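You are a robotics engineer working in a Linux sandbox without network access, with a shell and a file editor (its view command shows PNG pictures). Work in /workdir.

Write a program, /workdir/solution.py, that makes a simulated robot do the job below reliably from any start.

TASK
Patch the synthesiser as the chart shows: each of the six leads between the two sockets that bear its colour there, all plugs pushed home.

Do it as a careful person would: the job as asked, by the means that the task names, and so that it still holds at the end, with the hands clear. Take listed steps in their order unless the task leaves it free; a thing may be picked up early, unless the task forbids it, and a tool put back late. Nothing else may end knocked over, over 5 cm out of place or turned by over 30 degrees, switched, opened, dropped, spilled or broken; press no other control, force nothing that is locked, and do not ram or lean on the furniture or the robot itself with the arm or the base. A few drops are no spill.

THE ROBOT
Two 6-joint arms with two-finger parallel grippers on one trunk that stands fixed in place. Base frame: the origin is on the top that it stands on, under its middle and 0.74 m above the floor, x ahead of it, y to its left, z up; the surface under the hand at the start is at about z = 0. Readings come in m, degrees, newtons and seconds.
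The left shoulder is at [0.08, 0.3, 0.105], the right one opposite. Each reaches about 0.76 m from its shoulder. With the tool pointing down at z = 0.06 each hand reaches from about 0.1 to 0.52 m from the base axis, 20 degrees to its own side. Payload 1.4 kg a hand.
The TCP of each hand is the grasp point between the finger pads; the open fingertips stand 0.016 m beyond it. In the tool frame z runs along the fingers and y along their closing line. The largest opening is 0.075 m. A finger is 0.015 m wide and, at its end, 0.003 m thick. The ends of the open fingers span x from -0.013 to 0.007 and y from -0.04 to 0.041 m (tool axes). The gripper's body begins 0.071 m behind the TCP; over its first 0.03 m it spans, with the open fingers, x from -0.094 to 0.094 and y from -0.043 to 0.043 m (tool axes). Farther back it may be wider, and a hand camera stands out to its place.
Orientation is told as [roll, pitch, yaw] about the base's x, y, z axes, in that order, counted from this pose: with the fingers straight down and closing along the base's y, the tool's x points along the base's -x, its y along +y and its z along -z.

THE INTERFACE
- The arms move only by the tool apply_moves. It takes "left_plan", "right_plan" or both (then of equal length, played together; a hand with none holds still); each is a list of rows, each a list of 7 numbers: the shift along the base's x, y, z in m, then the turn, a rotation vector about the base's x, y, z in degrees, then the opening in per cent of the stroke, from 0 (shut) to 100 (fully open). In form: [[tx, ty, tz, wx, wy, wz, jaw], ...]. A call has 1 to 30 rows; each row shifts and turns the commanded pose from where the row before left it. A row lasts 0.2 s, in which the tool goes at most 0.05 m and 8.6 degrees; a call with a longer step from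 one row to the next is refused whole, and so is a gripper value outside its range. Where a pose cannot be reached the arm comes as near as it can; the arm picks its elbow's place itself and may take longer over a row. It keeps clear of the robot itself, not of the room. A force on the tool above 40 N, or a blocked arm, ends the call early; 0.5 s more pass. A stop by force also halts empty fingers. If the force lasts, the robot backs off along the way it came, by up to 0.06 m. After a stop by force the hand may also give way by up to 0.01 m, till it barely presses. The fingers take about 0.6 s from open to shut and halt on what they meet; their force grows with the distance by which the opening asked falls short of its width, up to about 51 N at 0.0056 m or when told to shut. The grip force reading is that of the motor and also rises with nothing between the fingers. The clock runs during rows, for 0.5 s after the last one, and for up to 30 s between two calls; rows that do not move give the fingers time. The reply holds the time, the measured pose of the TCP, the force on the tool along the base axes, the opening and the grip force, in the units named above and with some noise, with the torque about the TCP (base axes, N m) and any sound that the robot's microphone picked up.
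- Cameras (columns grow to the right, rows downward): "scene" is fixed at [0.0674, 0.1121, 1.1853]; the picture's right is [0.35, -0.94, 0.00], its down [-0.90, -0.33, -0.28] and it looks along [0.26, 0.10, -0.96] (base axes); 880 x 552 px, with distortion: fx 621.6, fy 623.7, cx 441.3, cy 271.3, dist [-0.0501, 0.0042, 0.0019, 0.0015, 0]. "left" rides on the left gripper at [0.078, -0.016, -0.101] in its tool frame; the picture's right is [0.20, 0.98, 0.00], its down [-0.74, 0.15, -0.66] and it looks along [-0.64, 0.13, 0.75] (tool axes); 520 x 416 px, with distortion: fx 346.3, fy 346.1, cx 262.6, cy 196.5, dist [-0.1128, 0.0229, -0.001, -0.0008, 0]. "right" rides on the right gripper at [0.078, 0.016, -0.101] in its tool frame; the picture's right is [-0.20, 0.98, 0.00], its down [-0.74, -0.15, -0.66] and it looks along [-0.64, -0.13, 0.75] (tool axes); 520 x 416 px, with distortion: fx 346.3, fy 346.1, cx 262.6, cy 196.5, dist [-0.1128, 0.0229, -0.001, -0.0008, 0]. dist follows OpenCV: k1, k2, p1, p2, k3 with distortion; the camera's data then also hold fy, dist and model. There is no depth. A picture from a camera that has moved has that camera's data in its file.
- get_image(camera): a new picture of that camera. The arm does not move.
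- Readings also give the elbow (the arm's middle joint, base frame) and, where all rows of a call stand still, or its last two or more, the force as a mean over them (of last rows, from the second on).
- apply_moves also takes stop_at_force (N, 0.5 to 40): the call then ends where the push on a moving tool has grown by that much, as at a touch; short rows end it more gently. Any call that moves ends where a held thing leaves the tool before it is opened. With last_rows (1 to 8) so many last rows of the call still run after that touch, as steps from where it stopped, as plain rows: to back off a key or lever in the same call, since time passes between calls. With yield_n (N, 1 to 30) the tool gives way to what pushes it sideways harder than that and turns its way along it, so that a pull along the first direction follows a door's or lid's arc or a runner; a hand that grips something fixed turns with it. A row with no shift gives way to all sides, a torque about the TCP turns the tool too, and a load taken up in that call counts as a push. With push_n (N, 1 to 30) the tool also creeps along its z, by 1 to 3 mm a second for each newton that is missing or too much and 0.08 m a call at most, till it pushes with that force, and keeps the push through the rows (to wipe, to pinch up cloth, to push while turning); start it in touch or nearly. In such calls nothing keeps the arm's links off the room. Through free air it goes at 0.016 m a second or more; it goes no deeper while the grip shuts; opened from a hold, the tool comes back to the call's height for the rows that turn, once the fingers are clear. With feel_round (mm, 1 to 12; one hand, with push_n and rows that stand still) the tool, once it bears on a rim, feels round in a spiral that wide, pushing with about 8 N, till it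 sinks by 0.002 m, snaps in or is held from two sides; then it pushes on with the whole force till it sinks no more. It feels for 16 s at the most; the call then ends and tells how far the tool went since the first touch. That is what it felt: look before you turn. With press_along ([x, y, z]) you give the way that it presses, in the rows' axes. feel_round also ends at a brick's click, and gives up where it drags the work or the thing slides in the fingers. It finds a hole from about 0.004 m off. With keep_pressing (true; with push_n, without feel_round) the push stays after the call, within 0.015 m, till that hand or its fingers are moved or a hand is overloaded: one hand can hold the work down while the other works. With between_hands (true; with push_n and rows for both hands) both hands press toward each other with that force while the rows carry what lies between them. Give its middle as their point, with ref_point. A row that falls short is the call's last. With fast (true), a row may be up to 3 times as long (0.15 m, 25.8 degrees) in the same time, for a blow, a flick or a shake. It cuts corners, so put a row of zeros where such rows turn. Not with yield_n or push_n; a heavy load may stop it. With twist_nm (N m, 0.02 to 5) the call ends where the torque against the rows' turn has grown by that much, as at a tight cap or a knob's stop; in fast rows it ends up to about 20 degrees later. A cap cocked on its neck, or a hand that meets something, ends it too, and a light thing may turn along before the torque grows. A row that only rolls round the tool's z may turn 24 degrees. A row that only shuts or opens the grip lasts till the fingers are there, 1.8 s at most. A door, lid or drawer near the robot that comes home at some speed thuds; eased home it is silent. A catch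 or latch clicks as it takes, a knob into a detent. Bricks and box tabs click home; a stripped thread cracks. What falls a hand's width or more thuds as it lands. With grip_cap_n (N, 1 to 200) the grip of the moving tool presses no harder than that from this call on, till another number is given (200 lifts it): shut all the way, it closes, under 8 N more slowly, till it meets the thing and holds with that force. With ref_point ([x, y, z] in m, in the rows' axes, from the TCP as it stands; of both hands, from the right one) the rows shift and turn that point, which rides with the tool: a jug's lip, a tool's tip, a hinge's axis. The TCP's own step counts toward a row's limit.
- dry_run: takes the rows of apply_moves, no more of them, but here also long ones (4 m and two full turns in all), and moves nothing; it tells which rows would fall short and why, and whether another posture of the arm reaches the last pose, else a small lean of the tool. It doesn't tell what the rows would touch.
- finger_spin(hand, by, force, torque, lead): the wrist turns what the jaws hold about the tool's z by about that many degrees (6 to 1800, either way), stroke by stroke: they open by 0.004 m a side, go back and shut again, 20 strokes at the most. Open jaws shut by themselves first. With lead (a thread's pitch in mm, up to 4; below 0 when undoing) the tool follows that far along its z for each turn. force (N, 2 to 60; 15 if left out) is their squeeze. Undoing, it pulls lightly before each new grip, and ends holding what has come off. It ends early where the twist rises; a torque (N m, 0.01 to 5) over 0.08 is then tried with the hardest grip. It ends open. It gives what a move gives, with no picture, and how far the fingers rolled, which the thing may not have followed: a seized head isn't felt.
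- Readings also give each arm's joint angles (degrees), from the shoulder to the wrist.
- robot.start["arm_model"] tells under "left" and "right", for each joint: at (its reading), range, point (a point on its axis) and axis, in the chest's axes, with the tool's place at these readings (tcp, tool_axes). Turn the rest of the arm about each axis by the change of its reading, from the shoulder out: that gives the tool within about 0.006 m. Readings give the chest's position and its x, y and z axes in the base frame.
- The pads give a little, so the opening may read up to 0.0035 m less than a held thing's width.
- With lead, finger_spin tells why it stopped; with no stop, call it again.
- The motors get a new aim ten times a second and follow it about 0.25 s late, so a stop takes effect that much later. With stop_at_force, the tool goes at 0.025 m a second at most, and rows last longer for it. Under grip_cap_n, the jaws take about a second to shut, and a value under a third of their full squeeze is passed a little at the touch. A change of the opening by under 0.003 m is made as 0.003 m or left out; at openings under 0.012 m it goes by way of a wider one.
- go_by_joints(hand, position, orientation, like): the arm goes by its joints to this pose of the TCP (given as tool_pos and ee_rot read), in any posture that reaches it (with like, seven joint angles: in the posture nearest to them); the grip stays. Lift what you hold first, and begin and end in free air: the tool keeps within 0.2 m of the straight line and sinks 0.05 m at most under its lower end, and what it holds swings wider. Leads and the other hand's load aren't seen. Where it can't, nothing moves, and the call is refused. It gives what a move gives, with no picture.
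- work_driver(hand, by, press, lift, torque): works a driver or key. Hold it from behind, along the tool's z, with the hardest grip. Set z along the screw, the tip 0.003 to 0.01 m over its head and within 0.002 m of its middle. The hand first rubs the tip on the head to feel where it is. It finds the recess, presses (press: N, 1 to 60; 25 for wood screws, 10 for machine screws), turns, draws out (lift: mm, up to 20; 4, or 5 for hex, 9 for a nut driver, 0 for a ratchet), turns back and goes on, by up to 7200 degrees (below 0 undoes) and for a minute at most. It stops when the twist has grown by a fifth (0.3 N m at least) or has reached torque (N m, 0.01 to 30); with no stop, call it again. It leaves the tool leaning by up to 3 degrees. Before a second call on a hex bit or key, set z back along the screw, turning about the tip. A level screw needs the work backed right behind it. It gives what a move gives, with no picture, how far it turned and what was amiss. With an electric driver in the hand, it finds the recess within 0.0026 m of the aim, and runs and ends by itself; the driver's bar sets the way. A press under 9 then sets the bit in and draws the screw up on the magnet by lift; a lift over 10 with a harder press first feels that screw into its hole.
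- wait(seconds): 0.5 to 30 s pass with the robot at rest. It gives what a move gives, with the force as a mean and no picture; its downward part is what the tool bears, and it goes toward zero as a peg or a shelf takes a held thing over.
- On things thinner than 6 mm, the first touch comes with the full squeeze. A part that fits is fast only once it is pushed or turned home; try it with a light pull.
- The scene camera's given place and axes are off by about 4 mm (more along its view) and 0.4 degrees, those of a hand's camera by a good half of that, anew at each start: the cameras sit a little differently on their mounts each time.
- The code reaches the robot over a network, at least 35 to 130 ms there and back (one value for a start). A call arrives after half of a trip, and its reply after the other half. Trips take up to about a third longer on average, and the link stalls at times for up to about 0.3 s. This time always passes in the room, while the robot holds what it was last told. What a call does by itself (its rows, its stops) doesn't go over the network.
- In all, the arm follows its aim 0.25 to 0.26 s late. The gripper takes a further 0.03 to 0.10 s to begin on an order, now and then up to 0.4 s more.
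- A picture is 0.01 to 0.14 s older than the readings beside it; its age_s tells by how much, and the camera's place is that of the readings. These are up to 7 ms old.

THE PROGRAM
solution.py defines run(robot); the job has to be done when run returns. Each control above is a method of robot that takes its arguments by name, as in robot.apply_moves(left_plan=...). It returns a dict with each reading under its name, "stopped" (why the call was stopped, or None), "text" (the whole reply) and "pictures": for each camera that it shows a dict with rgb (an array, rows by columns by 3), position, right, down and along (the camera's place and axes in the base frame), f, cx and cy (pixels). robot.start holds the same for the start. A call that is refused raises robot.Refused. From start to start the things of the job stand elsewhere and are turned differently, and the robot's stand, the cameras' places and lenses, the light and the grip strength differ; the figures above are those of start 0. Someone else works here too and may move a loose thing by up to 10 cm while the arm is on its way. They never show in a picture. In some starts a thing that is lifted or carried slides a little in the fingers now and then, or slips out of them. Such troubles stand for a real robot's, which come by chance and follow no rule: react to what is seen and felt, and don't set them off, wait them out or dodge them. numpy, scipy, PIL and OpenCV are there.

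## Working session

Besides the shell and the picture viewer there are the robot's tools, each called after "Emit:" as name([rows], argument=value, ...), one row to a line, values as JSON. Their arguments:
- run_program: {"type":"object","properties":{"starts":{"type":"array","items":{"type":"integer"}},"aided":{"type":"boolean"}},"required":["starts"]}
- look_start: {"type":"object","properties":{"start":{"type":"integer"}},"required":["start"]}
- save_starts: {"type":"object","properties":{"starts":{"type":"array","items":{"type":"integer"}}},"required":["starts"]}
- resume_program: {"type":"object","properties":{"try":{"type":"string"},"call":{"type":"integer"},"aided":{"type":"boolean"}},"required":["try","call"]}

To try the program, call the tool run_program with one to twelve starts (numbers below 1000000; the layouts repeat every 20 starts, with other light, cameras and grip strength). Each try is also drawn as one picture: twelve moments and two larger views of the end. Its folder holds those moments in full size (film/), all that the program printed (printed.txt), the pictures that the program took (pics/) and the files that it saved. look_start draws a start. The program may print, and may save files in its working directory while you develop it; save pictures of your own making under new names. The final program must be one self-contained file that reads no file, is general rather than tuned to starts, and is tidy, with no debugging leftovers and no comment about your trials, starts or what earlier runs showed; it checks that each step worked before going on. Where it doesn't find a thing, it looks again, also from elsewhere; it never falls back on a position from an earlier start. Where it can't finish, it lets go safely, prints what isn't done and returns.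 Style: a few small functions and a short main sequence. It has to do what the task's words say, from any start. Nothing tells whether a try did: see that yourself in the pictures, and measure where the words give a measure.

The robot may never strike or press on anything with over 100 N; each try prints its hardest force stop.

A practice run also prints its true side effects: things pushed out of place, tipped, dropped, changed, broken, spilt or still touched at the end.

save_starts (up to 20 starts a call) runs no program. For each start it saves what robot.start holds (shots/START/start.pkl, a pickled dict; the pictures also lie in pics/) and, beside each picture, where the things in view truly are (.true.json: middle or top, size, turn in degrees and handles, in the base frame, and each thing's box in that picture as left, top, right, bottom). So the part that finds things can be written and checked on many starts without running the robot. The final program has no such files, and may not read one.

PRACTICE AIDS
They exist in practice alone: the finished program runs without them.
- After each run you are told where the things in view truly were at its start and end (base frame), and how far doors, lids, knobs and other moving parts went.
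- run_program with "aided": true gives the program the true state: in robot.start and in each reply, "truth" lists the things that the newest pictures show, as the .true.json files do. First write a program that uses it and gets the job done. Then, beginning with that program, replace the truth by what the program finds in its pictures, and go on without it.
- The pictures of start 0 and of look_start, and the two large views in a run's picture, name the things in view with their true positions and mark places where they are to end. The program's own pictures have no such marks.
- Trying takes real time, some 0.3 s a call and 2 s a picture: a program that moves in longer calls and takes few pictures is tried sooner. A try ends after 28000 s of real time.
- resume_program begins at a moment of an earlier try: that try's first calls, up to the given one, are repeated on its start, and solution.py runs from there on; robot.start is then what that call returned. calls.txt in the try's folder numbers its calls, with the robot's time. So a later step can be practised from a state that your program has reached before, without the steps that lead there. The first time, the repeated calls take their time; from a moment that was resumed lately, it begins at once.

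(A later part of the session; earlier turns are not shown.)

```bash
cd /workdir; cat p3_plan.py; cat p4_job.py
```

```text
# Plans. Grips are told by the angle from the fingers to the plug and the pads' place along the plug.
UPRIGHT, PIN_ANGLE, PIN_PLACE, PICK_PLACE = 16, 122, 0.022, -0.002
OPEN, HOVER, TETHER = 0.026, 0.04, 0.22
TOUCH, PUSH, PULL, STIFFNESS = 14, 19, -10, 750          # newtons, and the arm's newtons per metre
ROCKING = np.interp(range(30), (1, 3, 8, 15, 24, 29), (0, 5, -7.5, 10, -12.5, 0))
WORK_ANGLES = (30, 45, 60, 70, 80, 90, 100, -30, -45, -55, -65, -75)
CARRY_ANGLES = (60, 75, 90, 105, 120, 135, -45, -60, -75, -90, -105, -120)
ATTITUDES = Rotation.random(12000, random_state=0).as_matrix()
MEETING_SPOTS = np.array(list(itertools.product((0.25, 0.3, 0.35), np.arange(-0.1, 0.36, 0.05), (0.15, 0.19))))


def fixtures(synth):
    """Points on the case, its knobs and plugs, the chart and the pole between the arms."""
    top = np.array([[x, y, 0] for x in np.linspace(*CASE[:, 0], 18) for y in np.linspace(*CASE[:, 1], 31)])
    rim = top[(top[:, :2] == CASE[:, None]).any((0, 2))]
    knobs = [ring(KNOB_TOP, 0, 0.012) + socket_place(column, 0) * Y + KNOB_X * X for column in range(COLUMNS)]
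    plugs = [ring(z, 0, radius) + socket_place(*socket) for socket in synth.plugged
             for z, radius in ((0.012, 0.007), (0.024, 0.007), (0.04, 0.003))]
    chart = [CHART_FOOT + CHART_UP * up + Y * y for up in np.arange(0, 0.3, 0.03) for y in np.arange(-0.22, 0.23, 0.04)]
    pole = [ring(z, 0, 0.06) for z in np.arange(0.01, 0.4, 0.04)]
    return np.concatenate([synth.point(np.concatenate([rim, rim - 0.025 * Z, *knobs, *plugs, chart])), *pole])


def clearance(synth, things, p, R, opening):
    """How far the gripper stays off these points and, but for its fingertips, off the ground."""
    x, y, z = ((things - p) @ R).T
    back, front, thickness = (np.interp(-z, -FINGER[:, 0, 2], a) for a in (*FINGER[:, :, 0].T, FINGER[:, 0, 1]))
    solids = ([back - x, x - front, abs(y) - opening / 2 - thickness, z - 0.004, -0.085 - z],
              [-0.094 - x, x - 0.02, abs(y) - 0.043, z + 0.068, -0.2 - z],
              [-x, x - 0.1, abs(y) - 0.04, z + 0.1, -0.15 - z])
    outline = p + np.concatenate([BODY, finger_points(opening)[:, 1:].reshape(-1, 3)]) @ R.T
    return min(*(np.max(sides, axis=0).min() for sides in solids), (outline[:, 2] - synth.ground(outline)).min())


def risk(arm, synth, things, poses, opening):
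    """0 for poses well in reach and clear of things, more near the limits, infinite beyond them."""
    slack = min(arm.slack(*pose) for pose in poses)
    gap = min(clearance(synth, things, *pose, opening) for pose in poses) if slack > 2 else 0
    if gap < 0.002:
        return np.inf
    return max(0, 1 - slack / 8) + 2 * max(0, 1 - gap / 0.012)


def grip_axes(axis, angle, lean=0):
    """The tool's axes for a grip from above at this angle to a plug."""
    down = turn(axis * lean) @ unit(axis * axis[2] - Z)
    return frame(axis * np.cos(np.radians(angle)) + down * abs(np.sin(np.radians(angle))), np.sign(angle) * axis)


def grips(arm, synth, things, plug, angles):
    """The ways to take this plug as (cost, angle, lean), best first."""
    found = []
    for angle, lean in itertools.product(angles, (0, -12, 12, -24, 24)):
        R = grip_axes(plug.axis, angle, lean)
        poses = [(plug.middle - R[:, 2] * back, R) for back in (0, HOVER)]
        effort = abs(angle - 75) / 60 if angle > 0 else abs(angle + 60) / 60 + 0.2
        found.append((risk(arm, synth, things, poses, OPEN) + effort + (lean / 20) ** 2, angle, lean))
    return sorted(grip for grip in found if grip[0] < np.inf)


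def gripping(middle, axes, angle, place=0.0, back=0.0):
    """The pose that grips a plug with these axes so, or stands back from it."""
    R = axes @ turn(-Y * angle)
    return middle + axes[..., 2] * place - R[..., 2] * back, R


def approach(middle, axes, angle, place):
    """The poses from which a hand sees, nears and grips a plug that the other one holds out."""
    return [gripping(middle, axes, angle + np.sign(90 - angle) * swing, place, back)
            for swing, back in ((25, 0.04), (0, 0.015), (0, 0))]


def meeting(arms, synth, spot, angle, other_end):
    """The best way for the hands to share a plug at this spot: its cost and the plug's axes for each of them."""
    axes = np.concatenate([np.stack([ATTITUDES, ATTITUDES @ turn(Z * roll)], 1) for roll in (90, -90)])
    grips, cost = ((angle, 0), (PIN_ANGLE, PIN_PLACE)), np.zeros(len(axes))
    for i, grip in enumerate(grips):
        fingers = axes[:, i] @ turn(-Y * grip[0])[:, 2]
        likely = (fingers[:, 2] < 0.2) & (fingers @ arms[i].outward(spot) > 0.15)
        axes, cost = axes[likely], cost[likely]
    for i, (arm, grip) in enumerate(zip(arms, grips)):
        slack = np.min([arm.slack(*pose) for pose in approach(spot, axes[:, i], *grip)[::2]], axis=0)
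        axes, cost = axes[slack > 4], (cost + 2 * np.maximum(0, 1 - slack / 16))[slack > 4]
    for i, grip in enumerate(grips):
        p, R = gripping(spot, axes[:, i], *grip)
        outline = p[:, None] + np.r_[BODY, [-HAND]] @ R.swapaxes(1, 2)
        height = (outline[..., 2] - synth.ground(outline)).min(1)
        cost += 2 * np.maximum(0, 1 - height / 0.1) + 100 * np.maximum(0, 0.05 - height)
    span = np.linalg.norm(spot - 0.04 * axes[:, 0, :, 2] - other_end, axis=1)
    cost += 4 * span + 40 * np.maximum(0, span - TETHER)
    return (cost.min(), dict(zip(arms, axes[cost.argmin()]))) if len(cost) else (np.inf, None)


def best_meetings(arms, synth, angle, other_end):
    """Where the left hand gives a plug held at this angle to the right one and takes it back upright, and how."""
    plans = []
    for spot in sorted(MEETING_SPOTS, key=lambda spot: distance(spot, other_end))[:24]:
        costs, ways = zip(*(meeting(arms, synth, spot, a, other_end) for a in (angle, UPRIGHT)))
        plans.append((sum(costs), spot, *ways))
    cost, *plan = min(plans, key=lambda plan: plan[0])
    if cost == np.inf:
        raise Trouble("the hands cannot meet")
    return plan


def detour(arm, spot, anchor):
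    """The cost of carrying a plug to this spot when the lead's other end is at `anchor`, or is loose."""
    tied = 0 if anchor is None else distance(spot[:2], anchor[:2])
    return np.inf if tied > TETHER else 3 * tied + 4 * distance(spot[:2], arm.true_pose()[0][:2])


def showing_poses(arm, synth, held, anchor):
    """Poses that put the front wall behind the pin, best first."""
    things, plans = fixtures(synth), []
    for y in (-0.115, -0.07, -0.025, 0.11):
        tip = synth.point(np.array([CASE[0, 0] - 0.02, y, -0.012]))
        options = []
        for swing in range(-45, 46, 15):
            R = synth.axes @ frame(-Z, turn(Z * swing) @ -X) @ turn(-Y * UPRIGHT)
            pose = tip - R @ held.tip, R
            options.append((risk(arm, synth, things, [pose], 2 * PLUG_HALF) + (swing / 45) ** 2, pose))
        cost, pose = min(options, key=lambda option: option[0])
        plans.append((cost + detour(arm, tip, anchor), pose))
    return [pose for cost, pose in sorted(plans, key=lambda plan: plan[0]) if cost < np.inf]


def push_axes(arm, synth, held, socket):
    """The tool's axes that hold the plug square over this socket, with room to push and rock it."""
    things, target, plans = fixtures(synth), synth.socket(socket), []
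    for swing in range(-90, 91, 15):
        R = frame(-synth.axes[:, 2], turn(Z * swing) @ -arm.outward(target)) @ turn(-Y * held.angle())
        poses = [(target + Z * z - R @ held.tip, R) for z in (-0.014, 0.015)]
        room = min(arm.slack(target - Z * (PUSH / STIFFNESS + 0.01) - tilted @ held.tip, tilted)
                   for tilted in (R @ turn(Y * tilt) for tilt in (-6, 6)))
        plans.append((risk(arm, synth, things, poses, 0.022) + max(0, 1 - room / 2) + (swing / 60) ** 2, R))
    cost, R = min(plans, key=lambda plan: plan[0])
    if cost == np.inf:
        raise Trouble("the socket is out of reach with the plug held so")
    return R


def laying_places(arm, synth):
    """Poses in front of and beside the synthesiser where this arm takes a plug well, with their costs."""
    things, places = fixtures(synth), []
    for x, y, angle in itertools.product((-0.14, -0.11), (-0.24, -0.19, -0.14, -0.07, 0.07, 0.2), range(0, 360, 30)):
        middle = synth.point(np.array([x, y, 0])) * [1, 1, 0] + Z * (BOARD_Z + PLUG_HALF)
        costs = []
        for swing in (0, -20, 20):
            R = grip_axes(heading(angle + swing), 65 if (heading(angle) @ arm.outward(middle)) < 0.3 else -50)
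            costs.append(risk(arm, synth, things, [(middle - R[:, 2] * back, R) for back in (0, HOVER)], OPEN))
        if costs[0] < np.inf:
            places.append((np.mean(np.minimum(costs, 4)), Plug(middle, heading(angle))))
    return places


def best_ferry(arms, synth, things, plug, anchor):
    """How to move a plug to where the first arm takes it well: (cost, arm, angle, lean, pose to let go at)."""
    plans, places = [], laying_places(arms[0], synth)
    for arm in arms:
        for cost, angle, lean in grips(arm, synth, things, plug, CARRY_ANGLES)[:8]:
            for place_cost, place in places:
                if anchor is not None and distance(anchor, place.middle) > TETHER:
                    continue
                R = grip_axes(place.axis, angle)
                total = (cost + place_cost + 4 * distance(plug.middle, place.middle) + 0.6 * distance(plug.axis, place.axis)
                         + risk(arm, synth, things, [(place.middle + Z * z, R) for z in (0, HOVER)], OPEN))
                plans.append((total, arm, angle, lean, (place.middle, R)))
    return min(plans, key=lambda plan: plan[0], default=(np.inf,))


# Where the cameras go to see the grid and the chart, from the grid's middle, and the wrist's roll there.
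GRID_VIEWS = {"left": [((-0.06, 0.05, 0.33), 100), ((-0.05, 0.1, 0.22), 100), ((-0.1, -0.02, 0.22), 50),
                       ((-0.13, 0.03, 0.2), None), ((-0.1, 0.08, 0.22), -50), ((-0.04, -0.08, 0.22), -100),
                       ((-0.05, 0.04, 0.26), -100), ((-0.1, 0, 0.35), -100), ((-0.1, 0, 0.3), 60)],
              "right": [((-0.05, -0.17, 0.3), 100), ((-0.1, -0.16, 0.22), 50), ((0, -0.22, 0.2), None),
                        ((-0.02, -0.17, 0.22), -50), ((-0.08, -0.16, 0.27), -100), ((-0.12, -0.1, 0.3), 100),
                        ((-0.05, -0.12, 0.3), -100)]}
CHART_VIEWS = [((-0.14, 0.02, 0.27), None), ((-0.16, 0.05, 0.33), None), ((-0.12, 0.1, 0.3), 60), ((-0.12, -0.06, 0.3), -60)]


def snapped(text):
    return "snap" in text


class Patcher:
    """Both arms at work on the synthesiser."""

    def __init__(self, robot):
        self.left, self.right = self.arms = Arm(robot, "left"), Arm(robot, "right")
        self.synth = Synth(np.array([0.33, 0.19, PANEL_Z]))
        self.last_seen = {}              # colour: where its loose end is thought to be

    def rest(self, arm):
        side = np.sign(arm.foot[1])
        p = np.array([0.22, 0.45 * side, 0.22])
        if distance(arm.true_pose()[0], p) > 0.05:
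            arm.travel(p, turn(Z * 45 * side) @ turn(-Y * 30) @ TOOL_DOWN)

    def use(self, arm):
        self.rest(self.right if arm is self.left else self.left)

    def look_at(self, arm, target, eye, roll=None):
        self.use(arm)
        things, arm.opening = fixtures(self.synth), STROKE
        for lift in np.arange(0, 0.2, 0.03):
            p, R = arm.view_pose(eye + Z * lift, target, roll)
            if p[2] > self.synth.ground(p) + 0.07 and clearance(self.synth, things, p, R, STROKE) > 0.025:
                break
        arm.travel(p, R)
        return arm.look()

    def survey(self, arm, wanted):
        """Calibrate this arm on the socket grid."""
        synth = self.synth
        for eye, roll in GRID_VIEWS[arm.name] * 2:
            view = self.look_at(arm, synth.origin - Y * 0.03 * (arm is self.right), synth.origin + eye, roll)
            sighting = sight_grid(view, synth.origin, not synth.sightings)
            if sighting:
                if not synth.sightings:
                    synth.origin = np.r_[(view.place - sighting[0])[:2], PANEL_Z]
                synth.sightings.append((view, sighting))
                synth.calibrate(self.arms)
                wanted -= 1
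                if not wanted:
                    return
        raise Trouble(f"the {arm.name} camera did not find the sockets")

    def chart(self):
        synth, tints = self.synth, {}
        for eye, roll in CHART_VIEWS * 2:
            view = self.look_at(self.left, synth.point(CHART_FOOT + CHART_UP * 0.205), synth.origin + eye, roll)
            tints.update(chart_tints(view, synth))
            leads = pair_up(tints)
            if leads:
                synth.colours = list(leads)
                return leads
        raise Trouble("the chart could not be read")

    def find(self, colour):
        """A view from above and the loose plugs of this colour in it."""
        synth = self.synth
        spots = [np.array([0.43, -0.2, 0]), np.array([0.43, -0.42, 0])]
        spots += [synth.point(np.array([x, y, -PANEL_Z])) for x, y in
                  ((-0.05, 0.27), (-0.08, -0.25), (-0.1, 0), (0.05, 0), (0.08, -0.25), (0.08, 0.27))]
        spots += [np.array([0.25, -0.3, 0]), np.array([0.58, -0.3, 0])]
        hint = self.last_seen.get(colour)
        if hint is not None:
            spots = [hint] + sorted(spots, key=lambda spot: distance(spot, hint))
        for way, spot in itertools.product((1, -1), spots):
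            arm = self.left if distance(spot[:2], self.left.foot[:2]) < 0.5 and spot[1] > -0.15 else self.right
            roll = 100 * way * np.sign(arm.joints(*arm.true_pose())[5])
            view = self.look_at(arm, spot, spot * [1, 1, 0] + Z * 0.35, roll)
            self.remember(view)
            plugs = loose_plugs(view, colour, synth)
            if plugs:
                return view, plugs
        raise Trouble("no loose plug of this lead was found")

    def remember(self, view):
        """Note where the leads lie that are still to be plugged."""
        for colour in set(self.synth.colours) - set(self.synth.plugged.values()) - set(self.last_seen):
            plugs = loose_plugs(view, colour, self.synth)
            if plugs:
                self.last_seen[colour] = np.mean([plug.middle for plug in plugs], axis=0)

    def measure(self, first, colour, plug):
        """The plug's pose, with its height and slope, from a second view at a slant."""
        arm, synth = first.arm, self.synth

        def worth(side):
            eye = arm.camera_pose(*arm.view_pose(plug.middle + side * 0.17 + Z * 0.21, plug.middle))[0]
            ray = unit(eye - plug.middle)
            line = plug.middle + np.outer(np.arange(0.005, 0.1, 0.005), ray)
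            hidden = (synth.ground(line - 0.01 * side) > line[:, 2] - 0.01).any() and plug.middle[2] < PANEL_Z
            return min(distance(ray, unit(first.place - plug.middle)), 0.6) - 0.4 * abs(ray @ plug.axis) - hidden

        side = max((turn(Z * swing) @ -arm.outward(plug.middle) for swing in (0, -45, 45, -90, 90)), key=worth)
        second = self.look_at(arm, plug.middle, plug.middle + side * 0.17 + Z * 0.21)
        better, match = fit_loose_plug([first, second], colour, synth, plug)
        return better if match > 0.5 else plug

    def take(self, arm, colour, plug, angle, lean):
        """Grip a plug at this angle to the fingers and lift it."""
        self.use(arm)
        R = grip_axes(plug.axis, angle, lean)
        arm.opening = OPEN
        arm.travel(plug.middle - R[:, 2] * HOVER, R)
        plug, match = refit_close(arm.look(), colour, self.synth, plug)
        if match < 0.4:
            raise Trouble("the plug is not where it was seen")
        if arm.slack(plug.middle, grip_axes(plug.axis, angle, lean)) > 2:
            R = grip_axes(plug.axis, angle, lean)
        arm.go(plug.middle + plug.axis * PICK_PLACE - R[:, 2] * 0.014, R)
        arm.go(plug.middle + plug.axis * PICK_PLACE - Z * 0.004, R, 0.008)
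        arm.grip(0)
        arm.lift(0.025)
        if not 0.009 < arm.width < 0.017:
            raise Trouble(f"the fingers closed to {arm.width} m, not on a plug")
        return angle

    def release(self, arm):
        arm.grip(OPEN - 0.004)
        p, R = arm.true_pose()
        arm.aim = arm.read
        arm.follow([arm.reachable(p + (Z - R[:, 2]) * rise / 2, R) for rise in (0.02, 0.04)], 0.02)

    def fetch(self, colour, anchor):
        """Get a loose plug of this lead into the left hand, moving it nearer first if need be."""
        synth = self.synth
        for moves in range(4):
            view, plugs = self.find(colour)
            things = fixtures(synth)
            plugs.sort(key=lambda plug: (min(grips(self.left, synth, things, plug, WORK_ANGLES), default=(9,))[0],
                                         distance(plug.middle, self.left.foot)))
            plug = self.measure(view, colour, plugs[0])
            things = np.concatenate([things] + [other.parts()[0] for other in plugs[1:]])
            self.last_seen[colour] = plugs[-1].middle
            ways = grips(self.left, synth, things, plug, WORK_ANGLES)
            if ways and ways[0][0] < 3.5 + moves:
                return self.take(self.left, colour, plug, *ways[0][1:])
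            cost, *plan = best_ferry(self.arms, synth, things, plug, anchor)
            if cost == np.inf and ways:
                return self.take(self.left, colour, plug, *ways[0][1:])
            if cost == np.inf:
                raise Trouble("neither hand can get at the plug")
            arm, angle, lean, (p, R) = plan
            self.take(arm, colour, plug, angle, lean)
            arm.travel(p + Z * 0.02, R, 0.1)
            arm.go(p, R, 0.008)
            self.release(arm)
            self.last_seen[colour] = p
        raise Trouble("the plug does not stay where it is laid")

    def hand_over(self, colour, giver, taker, spot, axes, grip):
        """Pass the plug at this spot; `axes` and `grip` tell for each hand how it is held."""
        thinnest, thickest, opening = (0.009, 0.017, OPEN) if taker is self.left else (0.0012, 0.005, 0.018)
        p, R = approach(spot, axes[taker], *grip[taker])[0]
        moves = [(giver, gripping(spot, axes[giver], *grip[giver])), (taker, taker.reachable(p - R[:, 2] * 0.04, R))]
        taker.opening = opening
        for arm, pose in sorted(moves, key=lambda move: move[0] is self.right):
            arm.travel(*pose, 0.15)
        for further in (0, 0.002, -0.002):
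            taker.go(p, R)
            plug = in_fingers(grip[giver][0], place=grip[giver][1]).carried(*giver.true_pose())
            for arm in self.arms if taker is self.right else [taker]:
                view = arm.look()
                view.hide_fingers(*giver.true_pose(), giver.width)
                plug, match = refit_held(view, colour, self.synth, plug)
                if match < 0.4:
                    raise Trouble("the plug is not in the fingers")
            for pose in approach(plug.middle + plug.axis * further, frame(plug.axis, axes[taker][:, 0]), *grip[taker])[1:]:
                taker.go(*pose, 0.012)
            taker.grip(0)
            if thinnest < taker.width < thickest:
                return self.withdraw(giver)
            self.withdraw(taker, opening)
        raise Trouble(f"the {taker.name} hand did not get hold of the plug")

    def withdraw(self, arm, opening=0.02):
        arm.grip(opening)
        p, R = arm.true_pose()
        arm.aim = arm.read
        arm.follow([arm.reachable(p - R[:, 2] * back, R) for back in (0.04, 0.08)], 0.02)

    def stand_up(self, colour, angle, anchor):
        """Take the plug anew, nearly in line with the left fingers, while the right hand holds its pin."""
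        left, right, pin = *self.arms, (PIN_ANGLE, PIN_PLACE)
        other_end = self.last_seen[colour] if anchor is None else anchor + Z * 0.04
        spot, there, back = best_meetings(self.arms, self.synth, angle, other_end)
        self.hand_over(colour, left, right, spot, there, {left: (angle, PICK_PLACE), right: pin})
        self.hand_over(colour, right, left, spot, back, {left: (UPRIGHT, 0), right: pin})
        self.rest(right)
        return in_fingers(UPRIGHT)

    def sight_tip(self, colour, held, on_panel=False):
        """The plug in the left fingers and the place of its pin's tip, by the panel's lettering."""
        view = self.left.look()
        self.synth.locate(view)
        held, match = held_plug(view, colour, self.synth, held, on_panel)
        if match < 0.4:
            raise Trouble("the plug is not in the fingers")
        return held, held.carried(*view.tool()).tip

    def steer(self, colour, held, target):
        """Bring the pin just over `target`, correcting the way by sight."""
        for _ in range(3):
            held, tip = self.sight_tip(colour, held)
            self.left.shift(target + Z * 0.004 - tip)
            if distance(tip[:2], target[:2]) < 0.001:
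                break
        return held

    def tip_height(self, held):
        return held.carried(*self.left.true_pose()).tip[2]

    def press(self, held, force, tilts, done=snapped):
        """Push the pin down with this force, at one tilt after another, till `done`."""
        arm, load = self.left, force / STIFFNESS
        p, R = arm.true_pose(arm.aim)
        spot = (p + R @ held.tip)[:2]
        for tilt in tilts:
            tilted = R @ turn(Y * tilt)
            pose = np.r_[spot, self.tip_height(held) - load] - tilted @ held.tip, tilted
            if arm.slack(*pose) > 0:
                if done(arm.follow([pose], 0.004)):
                    return True
                load = np.clip(load + 0.5 * (force - arm.force[2]) / STIFFNESS, -0.02, 0.04)
        return False

    def push_home(self, colour, held, socket):
        """Touch the panel to learn where the pin's tip is, set it in the socket and push till it snaps."""
        arm, synth = self.left, self.synth
        target, R = synth.socket(socket), push_axes(arm, synth, held, socket)
        beside = target + R[:, 1] * 0.011
        arm.travel(beside + Z * 0.015 - R @ held.tip, R)
        arm.go(beside - Z * 0.012 - R @ held.tip, R, 0.005)
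        caught = False
        for offset in (0.0005, 0.0005, -0.0015, 0.002, -0.003, 0.0035):
            if not caught:
                held = self.sight_tip(colour, held, on_panel=True)[0]
                level = self.tip_height(held)
            aim = target + unit(R[:, 0] * [1, 1, 0]) * offset
            arm.lift(0.014)
            arm.go(aim + Z * 0.005 - R @ held.tip, R)
            held = self.steer(colour, held, aim)
            if self.press(held, TOUCH, [0]):
                return
            caught = self.tip_height(held) < level - 0.002
            if caught and self.press(held, PUSH, ROCKING):
                return
            if caught and not self.press(held, PULL, ROCKING, lambda _: self.tip_height(held) > level + 0.003):
                arm.lift(0)
                self.release(arm)
                raise Trouble("the plug sticks half way")
        raise Trouble("the pin did not go into the socket")

    def set_down(self):
        """Let go of whatever a hand holds, just above the board."""
        for arm in self.arms:
            if arm.opening == 0 and arm.width > 0.003 and arm.true_pose()[0][2] > 0.05:
                p, R = arm.true_pose()
                arm.lift(0.02)
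                spot = min((self.synth.point(np.array([-0.11, y, BOARD_Z - PANEL_Z + 0.03])) for y in (-0.2, -0.1, 0, 0.1, 0.2)),
                           key=lambda spot: distance(spot, p) + max(0, 0.3 - distance(spot, arm.foot)) * 3)
                arm.travel(*arm.reachable(spot, frame(-Z, -arm.outward(spot))))
            if arm.opening == 0:
                self.release(arm)

    def plug_in(self, colour, socket):
        synth, arm = self.synth, self.left
        anchor = next((synth.socket(other) for other, c in synth.plugged.items() if c == colour), None)
        for _ in range(5):
            try:
                held = self.stand_up(colour, self.fetch(colour, anchor), anchor)
                self.push_home(colour, held, socket)
                synth.plugged[socket] = colour
                arm.lift(-0.002)
                self.release(arm)
                way = self.last_seen[colour] - synth.socket(socket)
                self.last_seen[colour] -= way * [1, 1, 0] * max(0, 1 - 0.2 / np.linalg.norm(way))
                return True
            except Trouble as trouble:
                print(f"Socket {socket}: {trouble}.")
                self.set_down()
        return False


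def run(robot):
    job = Patcher(robot)
    job.survey(job.left, 7)
    job.synth.learn_panel(job.arms[:1])
    leads = job.chart()
    job.survey(job.right, 5)
    job.synth.learn_panel(job.arms)
    for colour, sockets in sorted(leads.items(), key=lambda lead: np.sum(lead[1], axis=0)[0]):
        job.find(colour)
        for socket in sorted(sockets, key=lambda socket: distance(job.synth.socket(socket), job.last_seen[colour])):
            job.plug_in(colour, socket)
    for arm in job.arms:
        job.rest(arm)
```

```bash
cd /workdir; cat dev.py; echo ------; cat sum.py; echo -----; cat off.py; echo ----; cat c1.py; echo ----; cat y2.py; echo ---; cat y3.py; echo ---; cat only.py; ls tmp; ls runs; nproc
```

```text
# ---- development hooks (never part of the final file)
import pickle as _pk, time as _tm, sys as _sys, traceback as _tb
np.set_printoptions(precision=4,suppress=True,linewidth=200)
FORCE={}; LOG=[]; EV=[]; JOB=[]; CALLS=[0]; T0=_tm.time(); SIMT=[0]
def cname(c):
    h=np.angle(c,deg=True)%360
    return min({'red':28,'orange':54,'yellow':79,'green':170,'blue':245,'purple':305}.items(),key=lambda kv:abs(kv[1]-h))[0]
def ev(*a): EV.append(f"{SIMT[0]:.0f}/{_tm.time()-T0:.0f} c{CALLS[0]} v{len(LOG)-1} "+' '.join(str(x) for x in a))
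class _Robot:
    def __init__(s,r): s.r=r; s.start=r.start; s.Refused=r.Refused
    def __getattr__(s,n):
        f=getattr(s.r,n)
        def g(**k):
            if _tm.time()-T0>MAXT[0]: raise Abort()
            CALLS[0]+=1; r=f(**k); SIMT[0]=r.get('time',SIMT[0]); s.last=r
            if n=='apply_moves':
                FORCE.update({a:r[a+'_ft_force'] for a in ('left','right')})
                x=[l for l in r['text'].split('\n') if not l.startswith(('left_','right_','chest','time')) and 'allow a turn' not in l and l.strip()]
                if x or r['stopped']: ev('  !',r['stopped'],str(x)[:200])
            return r
        return g
def _devlook(self):
    r=self.robot.get_image(camera=self.name); pic=r['pictures'][self.name]
    v=View(self,pic); v.truth=r.get('truth'); v.n=len(LOG)
    f=_sys._getframe(1); tag=f.f_code.co_name+'<'+f.f_back.f_code.co_name
    s=JOB[0].synth
    LOG.append(dict(cam=self.name,pic={**pic,'rgb':cv2.imencode('.png',pic['rgb'])[1]},width=self.width,errors=self.errors.copy(),white=self.white.copy(),truth=v.truth,tag=tag,mount=self.mount,foot=self.foot,plugged=dict(s.plugged),call=CALLS[0],force=FORCE.get(self.name)))
    return v
Arm.look=_devlook
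def _mm(v): return (np.asarray(v)*1000).round(1)
def _pl(p): return f"{_mm(p.middle).round()} h{bearing(p.axis):.0f} d{-np.degrees(np.arcsin(p.axis[2])):.0f}"
def _wrap(name,fmt,obj=None):
    f=getattr(obj,name) if obj else globals()[name]
    def g(*a,**k):
        r=f(*a,**k); t=fmt(r,*a,**k)
        if t: ev(name,t)
        return r
    if obj: setattr(obj,name,g)
    else: globals()[name]=g
def _held(r,view,colour,synth,guess,on_panel=False):
    LOG[view.n].update(colour=colour,guess=(guess.middle,guess.angle()),held=(r[0].middle,r[0].angle()),on_panel=on_panel,pose=(view.place,view.axes),located=getattr(view,'located',None))
    P_,R_=view.tool(); p=r[0].carried(P_,R_); loc=synth.local(p.tip); so=min(SOCKETS,key=lambda s:distance(socket_place(*s),loc))
    tr=[t for t in view.truth or [] if t['name']==cname(colour)+' plug']
    tr=min(tr,key=lambda t:distance(t['centre'],p.middle)) if tr else None
    return (f"T{tr['tilt']}/{tr['yaw']:.0f}/z{tr['centre'][2]*1000:.0f} lean{np.degrees(np.arctan2(-R_[2,0],-R_[2,2])):.0f} " if tr else '')+f"{cname(colour)} {_mm(r[0].middle)} a{r[0].angle():.0f} m{r[1]:.2f}"+(f" tip{so}{_mm(loc-socket_place(*so))} tilt{np.degrees(np.arccos(-p.axis@synth.axes[:,2])):.0f}{'' if view.located else ' NOLOC'} F{LOG[view.n]['force'][2]}"+(' PANEL' if on_panel else '') if hasattr(view,'located') else '')
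_wrap('held_plug',_held)
_wrap('pin_angle',lambda r,*a:f"{r if r is None else round(r)} s{DBG['least']:.0f} c{DBG['cl']:.1f}")
_wrap('locate',lambda r,s,v:setattr(v,'located',r),Synth)
_wrap('loose_plugs',lambda r,v,c,s:r and cname(c)+' '+'; '.join(map(_pl,r)))
_wrap('fit_loose_plug',lambda r,vs,c,s,g:len(vs)>1 and _pl(r[0])+f' m{r[1]:.2f}')
_wrap('refit_close',lambda r,*a:_pl(r[0])+f' m{r[1]:.2f}')
def _rh(r,view,colour,synth,guess):
    LOG[view.n].update(plug=(r[0].middle,r[0].axes),guess=(guess.middle,guess.axes),colour=colour,open=cv2.imencode('.png',(view.open*255).astype(np.uint8))[1])
    return f"{view.arm.name[0]} d{_mm((r[0].middle-guess.middle)@guess.axes)} m{r[1]:.2f}"
_wrap('refit_held',_rh)
_wrap('grip',lambda r,a,o,*k:o==0 and f'{a.name} w{a.width}',Arm)
_wrap('pair_up',lambda r,*a:str(r and {cname(c):s for c,s in r.items()}))
_wrap('best_meetings',lambda r,arms,*a:f"{_pl(Plug(r[0],r[1][arms[0]][:,2]))} {_pl(Plug(r[0],r[2][arms[0]][:,2]))[-9:]}")
_wrap('best_ferry',lambda r,*a:f"{r[0]:.1f}"+(f" {r[1].name} a{r[2]} l{r[3]} to {_mm(r[4][0]).round()}" if len(r)>1 else ''))
_wrap('take',lambda r,s,arm,c,p,a,l:f"{arm.name} a{a} l{l} w{arm.width}",Patcher)
_wrap('plug_in',lambda r,s,c,so:f"===== {cname(c)} {so} {r} real {_tm.time()-T0:.0f}",Patcher)
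_rock=Patcher.press
def _r(s,held,load,tilts,done=snapped):
    out=[]; a=s.left; z0=held.carried(*a.true_pose()).tip[2]-s.synth.origin[2]
    def d(t):
        r=done(t); out.append(f"{(held.carried(*a.true_pose()).tip[2]-s.synth.origin[2])*1000:.1f}/{FORCE['left'][2]:.0f}"); return r
    r=_rock(s,held,load,tilts,d); ev('rock',load,f'{z0*1000:.1f}:',' '.join(out),r); return r
Patcher.press=_r
STATE={}; MAXT=[1500]; MAXTROUBLE=[4]
def snap(**kw):
    j=JOB[0]
    STATE[CALLS[0]]=_pk.dumps(dict(arms=[{k:v for k,v in a.__dict__.items() if k!='robot'} for a in j.arms],synth={k:v for k,v in j.synth.__dict__.items() if k not in('sightings','map')},job={k:v for k,v in j.__dict__.items() if k not in('left','right','arms','synth')},**kw))
def restore(robot,run,call):
    import glob
    D=_pk.load(open(sorted(glob.glob(f'/workdir/runs/{run}*'))[-1]+'/state.pkl','rb')); S=_pk.loads(D['state'][call])
    j=Patcher.__new__(Patcher); JOB.append(j); j.left,j.right=j.arms=Arm.__new__(Arm),Arm.__new__(Arm)
    for a,d in zip(j.arms,S['arms']): a.__dict__.update(d); a.robot=robot; a.errors=np.r_[a.errors,0,0,0][:15]
    j.synth=Synth(None); j.synth.__dict__.update(S['synth']); j.synth.map=D['map']; j.__dict__.update(S['job']); CALLS[0]=call
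    return j,S
_take=Patcher.take
def _t(s,arm,c,*a):
    h=_take(s,arm,c,*a); arm.send([np.zeros(6)]) if 0 else 0; snap(colour=c,angle=h); return h
Patcher.take=_t
_plug=Patcher.plug_in
def _p(s,c,so):
    snap(colour=c,socket=so); ev('----- start',cname(c),so); return _plug(s,c,so)
Patcher.plug_in=_p
_init=Patcher.__init__
def _i(s,r): _init(s,r); JOB.append(s)
Patcher.__init__=_i
_print=print
def print(*a):
    ev('PRINT',*a); _print(f'[{SIMT[0]:.0f}s v{len(LOG)-1}]',*a); MAXTROUBLE[0]-=1
    if MAXTROUBLE[0]==0: raise Abort()
class Abort(BaseException): pass
_run=run
def run(robot):
    try: _run(_Robot(robot))
    except Abort: _print('ABORT')
    except Exception: _print(_tb.format_exc()[-500:])
    finally:
        j=JOB[0]; s=j.synth
        _pk.dump(dict(log=LOG,origin=s.origin,axes=s.axes,map=getattr(s,'map',None),colours=s.colours,errors={a.name:a.errors for a in j.arms},white={a.name:a.white for a in j.arms}),open('log.pkl','wb'))
        _pk.dump(dict(state=STATE,map=getattr(s,'map',None)),open('state.pkl','wb'))
        open('ev.txt','w').write('\n'.join(EV)+'\n')
        _print('plugged',len(s.plugged),'views',len(LOG),'calls',CALLS[0],'real',round(_tm.time()-T0))
------
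import sys,glob,re
for d in sorted(glob.glob(f'/workdir/runs/{sys.argv[1]}*')):
    print('##',d.split('/')[-1]); line=''; last=None
    try: L=open(d+'/ev.txt').read().split('\n')
    except Exception: continue
    for l in L:
        w=l.split()
        if len(w)<4: continue
        k=w[3]; r=re.sub(r'\[\s+','[',' '.join(w[4:])).replace('. ',' ').replace('.]',']')
        if k=='-----': line=f"{w[1]} {r[6:]}:"
        elif k=='loose_plugs': last=w[2]
        elif k=='refit_close': line+=f" {w[2]}{r}"
        elif k=='take': line+=f" {r[0].upper()}{r.split(' ',1)[1].replace('w0.0','w').replace(' ','')}"
        elif k=='best_ferry': line+=f" F{w[4]}"
        elif k=='best_pivot': line+=' P'
        elif k=='pivot' and float(w[4][1:])>0.0115: line+=w[4]
        elif k=='pin_angle': line+=f" a{w[4]}"
        elif k=='held_plug':
            if 'PANEL' in r:
                m=re.search(r'\[([^\]]*)\]',r).group(1).split(); t=re.search(r'T(\d+)/\S+ lean(-?\d+)',r)
                line+=f" |({float(m[0]):.0f},{float(m[2]):.0f})"+(f"T{t.group(1)}" if t else '')
            elif 'tip' in r: line+='.' if 'NOLOC' not in r else '?'
        elif k=='rock':
            n=len(w)-7
            if w[4]=='14': line+=f"{w[6].split('/')[0]}" if n else 'X'
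            else: line+=f" {'push' if float(w[4])>0 else 'pull'}{n}{'' if w[-1]=='True' else '!'}"
        elif k=='!' and 'snap' not in r: line+=' <'+r.replace("None ['heard: ",'').replace("']",'')[:50]+'>'
        elif k=='PRINT': print(line,'\n    !!',w[1],w[2],r.split(': ',1)[-1]); line='   '
        elif k=='plug_in': print(line,'=>',w[-3],w[0]); line=''
    if line.strip(): print(line)
-----
import time,sys
exec(open('/workdir/p1_arm.py').read()); exec(open('/workdir/p2_see.py').read())
import tools as T
np.set_printoptions(precision=4,suppress=True,linewidth=200)
def mkview(e,D=None):
    a=Arm.__new__(Arm); a.name=e['cam']; a.foot=e['foot']; a.mount=e['mount']; a.width=e['width']
    a.errors=D['errors'][a.name] if D else e['errors']; a.white=D['white'][a.name] if D else e['white']
    a.errors=np.r_[a.errors,0,0,0][:15]
    v=View(a,e['pic']); v.truth=e['truth']; return v
def mksynth(D):
    s=Synth(D['origin']); s.axes=D['axes']; s.map=D['map']; s.colours=list(D.get('colours',[])); return s
def cname(c):
    h=np.angle(c,deg=True)%360
    return min({'red':25,'orange':52,'yellow':78,'green':170,'blue':245,'purple':305}.items(),key=lambda kv:abs(kv[1]-h))[0]
def draw(view,plugs,im=None,f=1):
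    im=np.clip(255*(np.clip(view.rgb,0,255)/255)**0.7,0,255).astype(np.uint8) if im is None else im
    if f!=1: im=T.small(im,f)
    for p in plugs:
        for part in p.parts():
            h=cv2.convexHull((((view.pixels(part)+0.5)*f-0.5)*16).astype(np.int32)); cv2.polylines(im,[h],True,(255,255,255),1,cv2.LINE_AA,4)
        cv2.circle(im,tuple(((view.pixels(p.tip)+0.5)*f-0.5).astype(int).tolist()),2,(255,0,255),-1)
    return im
COL={n:complex(m*np.exp(1j*np.radians(h))) for n,h,m in (('red',32,.47),('orange',56,.43),('yellow',80,.39),('green',165,.32),('blue',-108,.38),('purple',-62,.27))}
----
from off import *
for r,k in (('030',0),('030',1),('030',2),('030',3),('031',0),('022',0),('018',0)):
  D=T.devlog(r,k); s=mksynth(D)
  for i,e in enumerate(D['log'][:14]):
    if 'chart' not in e['tag']: continue
    v=mkview(e,D); t0=time.time(); t=chart_tints(v,s)
    print(r,k,i,len(t),' '.join(f"{k[0]}{k[1]}:{np.angle(c,deg=True):.0f}" for k,c in t.items() if abs(c)>0.15),round(time.time()-t0,1))
----
def tru(v,colour,near):
    t=[t for t in v.truth or [] if t['name']==cname(colour)+' plug']
    t=min(t,key=lambda t:distance(t['centre'],near)) if t else None
    return t and f"T{_mm(t['centre'])} tilt{t['tilt']} h{t['yaw']+90:.0f}"
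def _run(robot):
    job,S=restore(robot,'031',33); L,R_=job.arms; synth=job.synth
    colour=next(c for c in S['leads'] if cname(c)=='green')
    angle=job.fetch(colour,None)
    held=job.stand_up(colour,angle,None)
    socket=(2,2); target, R = synth.socket(socket), push_axes(L, synth, held, socket)
    L.travel(target + Z * 0.015 - R @ held.tip, R); L.go(target + Z * 0.015 - R @ held.tip, R)
    snap(colour=colour); ev('SNAP')
    job.push_home(colour,held,socket)
    L.lift(-0.002); job.release(L); L.look()
---
def _run(robot):
    job,S=restore(robot,'033',65); L,R_=job.arms; synth=job.synth; colour=S['colour']
    held=in_fingers(16,(0.0022,0,0.0012)); socket=(2,2); target, R = synth.socket(socket), push_axes(L, synth, held, socket)
    for off in ((1,0),(0,3),(-3,0),(2,-2),(-2,-2),(0,0)):
        aim=target+np.r_[off,0]*0.001
        L.go(aim + Z * 0.005 - R @ held.tip, R)
        held,tip=job.sight_tip(colour,held); L.shift(aim+Z*0.002-tip)
        job.sight_tip(colour,held)
        r=robot.apply_moves(left_plan=[[0]*7],push_n=22,feel_round=4,press_along=[0,0,-1.0]); L.note(r); L.aim=L.read
        ev('TEXT',[l[:150] for l in r['text'].split('\n') if not l.startswith(('left_','right_','chest','time','stopped'))],L.force)
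        job.sight_tip(colour,held)
        L.follow([(L.true_pose()[0]+Z*0.035,R)],0.004)
---
def _run(robot):
    job = Patcher(robot)
    job.survey(job.left, 7)
    job.synth.learn_panel(job.arms[:1])
    leads = job.chart()
    for colour, sockets in sorted(leads.items(), key=lambda lead: -np.sum(lead[1], axis=0)[0]):
        if cname(colour) not in ONLY: continue
        job.last_seen[colour]=job.synth.point(np.array([-0.08,-0.22 if cname(colour)=='orange' else 0.27,-PANEL_Z]))
        for socket in sorted(sockets, key=lambda socket: distance(job.synth.socket(socket), job.last_seen[colour])):
            job.plug_in(colour, socket)
    job.rest(job.left)
a.png
cal.pkl
g0.png
g1.png
g2.png
g3.png
g4.png
held.pkl
l.py
p4_old.py
s.png
s2.png
t.png
002_start0
003_start19
004_start18
005_start18
006_start18
007_start18
008_start18
009_start18
010_start14
010_start19
010_start8
011_start18
013_start18
014_start14
014_start8
015_start18
016_start18
017_start18
018_start14
018_start3
019_start3
020_start3
021_start3
022_start3
023_start3
024_start3
025_start3
026_start3
027_start3
028_start3
029_start18
029_start3
030_start10
030_start18
030_start3
030_start7
031_start3
032_start3
033_start3
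034_start3
035_start3
2
```

```bash
cd /workdir; cat tools.py; echo ----; cat v.py; echo ----; cat v2.py; ls; ls runs/033_start3 | head -30
```

```text
import pickle, json, numpy as np, cv2
def load(s): return pickle.load(open(f'/workdir/shots/{s}/start.pkl','rb'))
def save(name, rgb): cv2.imwrite(f'/workdir/tmp/{name}.png', np.ascontiguousarray(rgb[...,::-1]))
def grid(ims, cols):
    h=max(i.shape[0] for i in ims); w=max(i.shape[1] for i in ims)
    rows=(len(ims)+cols-1)//cols
    out=np.zeros((rows*h,cols*w,3),np.uint8)
    for k,i in enumerate(ims):
        if i.ndim==2: i=np.dstack([i]*3)
        out[k//cols*h:k//cols*h+i.shape[0], k%cols*w:k%cols*w+i.shape[1]]=i
    return out
def rd(path): return cv2.imread(path)[...,::-1].copy()
def sheet(paths, cols, name, scale=1.0):
    ims=[]
    for p in paths:
        im=rd(p)
        if scale!=1: im=cv2.resize(im,None,fx=scale,fy=scale,interpolation=cv2.INTER_AREA if scale<1 else cv2.INTER_CUBIC)
        cv2.putText(im,p.split('/')[-1][:-4],(4,16),0,0.55,(255,0,0),2); ims.append(im)
    save(name,grid(ims,cols))
import glob
def runlog(n,k=-1): return pickle.load(open(sorted(glob.glob(f'/workdir/runs/{n}*'))[k]+'/log.pkl','rb'))
def Kmat(c): return np.array([[c['f'],0,c['cx']],[0,c.get('fy',c['f']),c['cy']],[0,0,1]])
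def proj(c,P):
    R=np.array([c['right'],c['down'],c['along']]); P=np.array(P,float); sh=P.shape
    return cv2.projectPoints((P.reshape(-1,3)-c['position'])@R.T,np.zeros(3),np.zeros(3),Kmat(c),np.array(c.get('dist',np.zeros(5)),float))[0].reshape(sh[:-1]+(2,))
def plane(c,o,u,v,ur,vr,res):
    U,V=np.meshgrid(np.arange(*ur,res),np.arange(*vr,res))
    m=proj(c,o+U[...,None]*u+V[...,None]*v).astype(np.float32)
    return cv2.remap(c['rgb'],m[...,0],m[...,1],cv2.INTER_CUBIC)
def devlog(n,k=-1):
    D=pickle.load(open(sorted(glob.glob(f'/workdir/runs/{n}*'))[k]+'/log.pkl','rb'))
    for e in D['log']: e['pic']['rgb']=cv2.imdecode(e['pic']['rgb'],1)
    return D
def label(im,t):
    im=np.ascontiguousarray(np.clip(im,0,255).astype(np.uint8)); cv2.putText(im,str(t),(4,18),0,0.6,(255,0,0),2); return im
def small(im,f): return cv2.resize(im,None,fx=f,fy=f,interpolation=cv2.INTER_AREA if f<1 else cv2.INTER_CUBIC)
----
import sys
from off import *
# v.py run idx,idx,a-b cols scale [crop x0,y0,x1,y1]
D=T.devlog(*[int(a) if i else a for i,a in enumerate(sys.argv[1].split(":"))]); idx=[]
for w in sys.argv[2].split(','):
    a=w.split('-'); idx+=range(int(a[0]),int(a[-1])+1)
ims=[]; f=float(sys.argv[4])
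for i in idx:
    e=D['log'][i]; v=mkview(e); ps=[]
    if 'held' in e:
        v.place,v.axes=e['pose']; ps=[in_fingers(e['held'][1],e['held'][0]).carried(*v.tool())]
    im=draw(v,ps if f>1 else [],f=f)
    if len(sys.argv)>5:
        c=[int(int(x)*f) for x in sys.argv[5].split(',')]; im=im[c[1]:c[3],c[0]:c[2]]
    ims.append(T.label(im,i))
T.save('s',T.grid(ims,int(sys.argv[3])))
----
import sys
from off import *
# v2.py run idx cols scale half : crops round the logged 'plug' with outlines
D=T.devlog(*[int(a) if i else a for i,a in enumerate(sys.argv[1].split(":"))]); idx=[]
for w in sys.argv[2].split(','):
    a=w.split('-'); idx+=range(int(a[0]),int(a[-1])+1)
ims=[]; f=float(sys.argv[4]); h=int(sys.argv[5])
for i in idx:
    e=D['log'][i]; v=mkview(e); ps=[]
    if 'plug' in e: m,ax=e['plug']; ps=[Plug(m,ax[:,2],ax[:,1])]
    if 'held' in e: v.place,v.axes=e['pose']; ps=[in_fingers(e['held'][1],e['held'][0]).carried(*v.tool())]
    im=draw(v,ps,f=f); c=np.clip(v.pixels(ps[0].middle if ps else v.tool()[0]),h,np.subtract(v.size,h))
    c=(c*f).astype(int); H=int(h*f)
    ims.append(T.label(im[c[1]-H:c[1]+H,c[0]-H:c[0]+H],i))
T.save('s',T.grid(ims,int(sys.argv[3])))
base.py
build.sh
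c1.py
c2.py
c3.py
c4.py
c5.py
c6.py
c7.py
c8.py
cal1.py
cal2.py
cal3.py
cal4.py
col1.py
dev.py
e10.py
e2.py
e3.py
e4.py
e5.py
e6.py
e7.py
e8.py
e9.py
h1.py
h2.py
h3.py
h4.py
h5.py
kin.py
lim.py
mk.sh
off.py
old
only.py
p1_arm.py
p2_see.py
p3_plan.py
p4_job.py
pan.py
pics
runs
sh.py
shots
solution.py
start0
sum.py
t1.py
t10.py
t11.py
t12.py
t2.py
t3.py
t4.py
t5.py
t6.py
t7.py
t8.py
t9.py
tmp
tools.py
v.py
v2.py
vis0.py
x1.py
x2.py
x3.py
x4.py
x5.py
x6.py
x7.py
y1.py
y2.py
y3.py
calls.txt
ev.txt
film
film.png
log.pkl
pics
printed.txt
solution.py
state.pkl
```

```bash
cd /workdir; python3 c1.py; cat runs/033_start3/ev.txt
```

```text
030 0 10 16 00:32 01:80 10:31 11:-108 22:165 30:80 31:-63 40:-108 41:165 50:57 51:-64 1.5
030 0 11 0  0.5
030 0 12 13 00:32 01:81 10:32 11:-108 22:165 30:80 31:-63 40:-109 41:166 50:56 0.4
030 0 13 0  0.4
030 1 7 16 00:32 01:80 10:31 11:-108 22:165 30:80 31:-63 40:-108 41:165 42:56 50:56 2.1
030 1 8 15 10:32 11:-107 22:164 30:80 31:-63 40:-108 41:164 42:56 50:56 51:-62 0.6
030 2 8 0  1.6
030 3 7 0  0.6
031 0 8 0  0.9
018 0 7 16 00:32 01:80 10:32 11:-108 22:165 30:80 31:-63 40:-108 41:165 42:56 51:-63 2.2
018 0 8 16 00:32 10:32 11:-108 22:165 30:80 31:-63 40:-108 41:164 42:56 50:56 51:-62 0.5
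82/5 c35 v0 loose_plugs yellow [202. 468.  15.] h180 d1; [201. 432.  15.] h180 d1
82/6 c35 v0 loose_plugs green [200. 362.  16.] h-179 d5; [201. 398.  16.] h-180 d4
89/11 c37 v1 fit_loose_plug [200. 363.  16.] h180 d-1 m0.90
94/14 c39 v2 refit_close [199. 362.  16.] h180 d-1 m0.93
97/16 c42 v2 grip left w0.0109
98/18 c43 v2 take left a80 l0 w0.0109
98/18 c43 v2 best_meetings [250. 200. 150.] h-145 d-3 h-109 d38
109/30 c47 v3 refit_held l d[-0.4 -0.8  0.5] m0.89
109/31 c48 v4 refit_held r d[ 1.9 -1.4 -2. ] m0.87
114/34 c51 v4 grip right w0.0019
122/44 c57 v5 refit_held l d[-2.3  0.5  0.7] m0.96
126/49 c60 v5 grip left w0.0109
139/70 c65 v5 SNAP
143/78 c68 v6 held_plug T1/58/z86 lean17 green [2.3 0.  0.9] a16 m0.91 tip(2, 2)[ 3.9 11.8 -0. ] tilt1 F10.6 PANEL
146/85 c71 v7 held_plug T1/58/z92 lean15 green [ 2.4 -0.1  0.9] a16 m0.92 tip(2, 2)[-1.2  1.1  6.5] tilt1 F2.0
147/89 c73 v8 held_plug T1/58/z90 lean15 green [ 2.4 -0.1  0.9] a16 m0.92 tip(2, 2)[-0.9 -0.2  4.6] tilt1 F1.8
151/94 c75 v8 rock 14 2.9: -0.3/10 False
151/95 c76 v9 held_plug T1/58/z86 lean16 green [2.1 0.  1.2] a16 m0.92 tip(2, 2)[-1.3  0.2  0. ] tilt1 F9.8 PANEL
153/101 c79 v10 held_plug T1/58/z91 lean15 green [2.2 0.  1.3] a16 m0.92 tip(2, 2)[-1.8  0.6  4.6] tilt1 F3.9
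155/106 c81 v11 held_plug T1/58/z90 lean15 green [2.2 0.  1.3] a16 m0.91 tip(2, 2)[-1.   0.5  3.8] tilt1 F-0.7
158/111 c83 v11 rock 14 4.2: -8.1/7 False
160/114 c84 v11   ! None ['heard: snap']
160/114 c84 v11 rock 19 -8.1: -14.8/16 True
```

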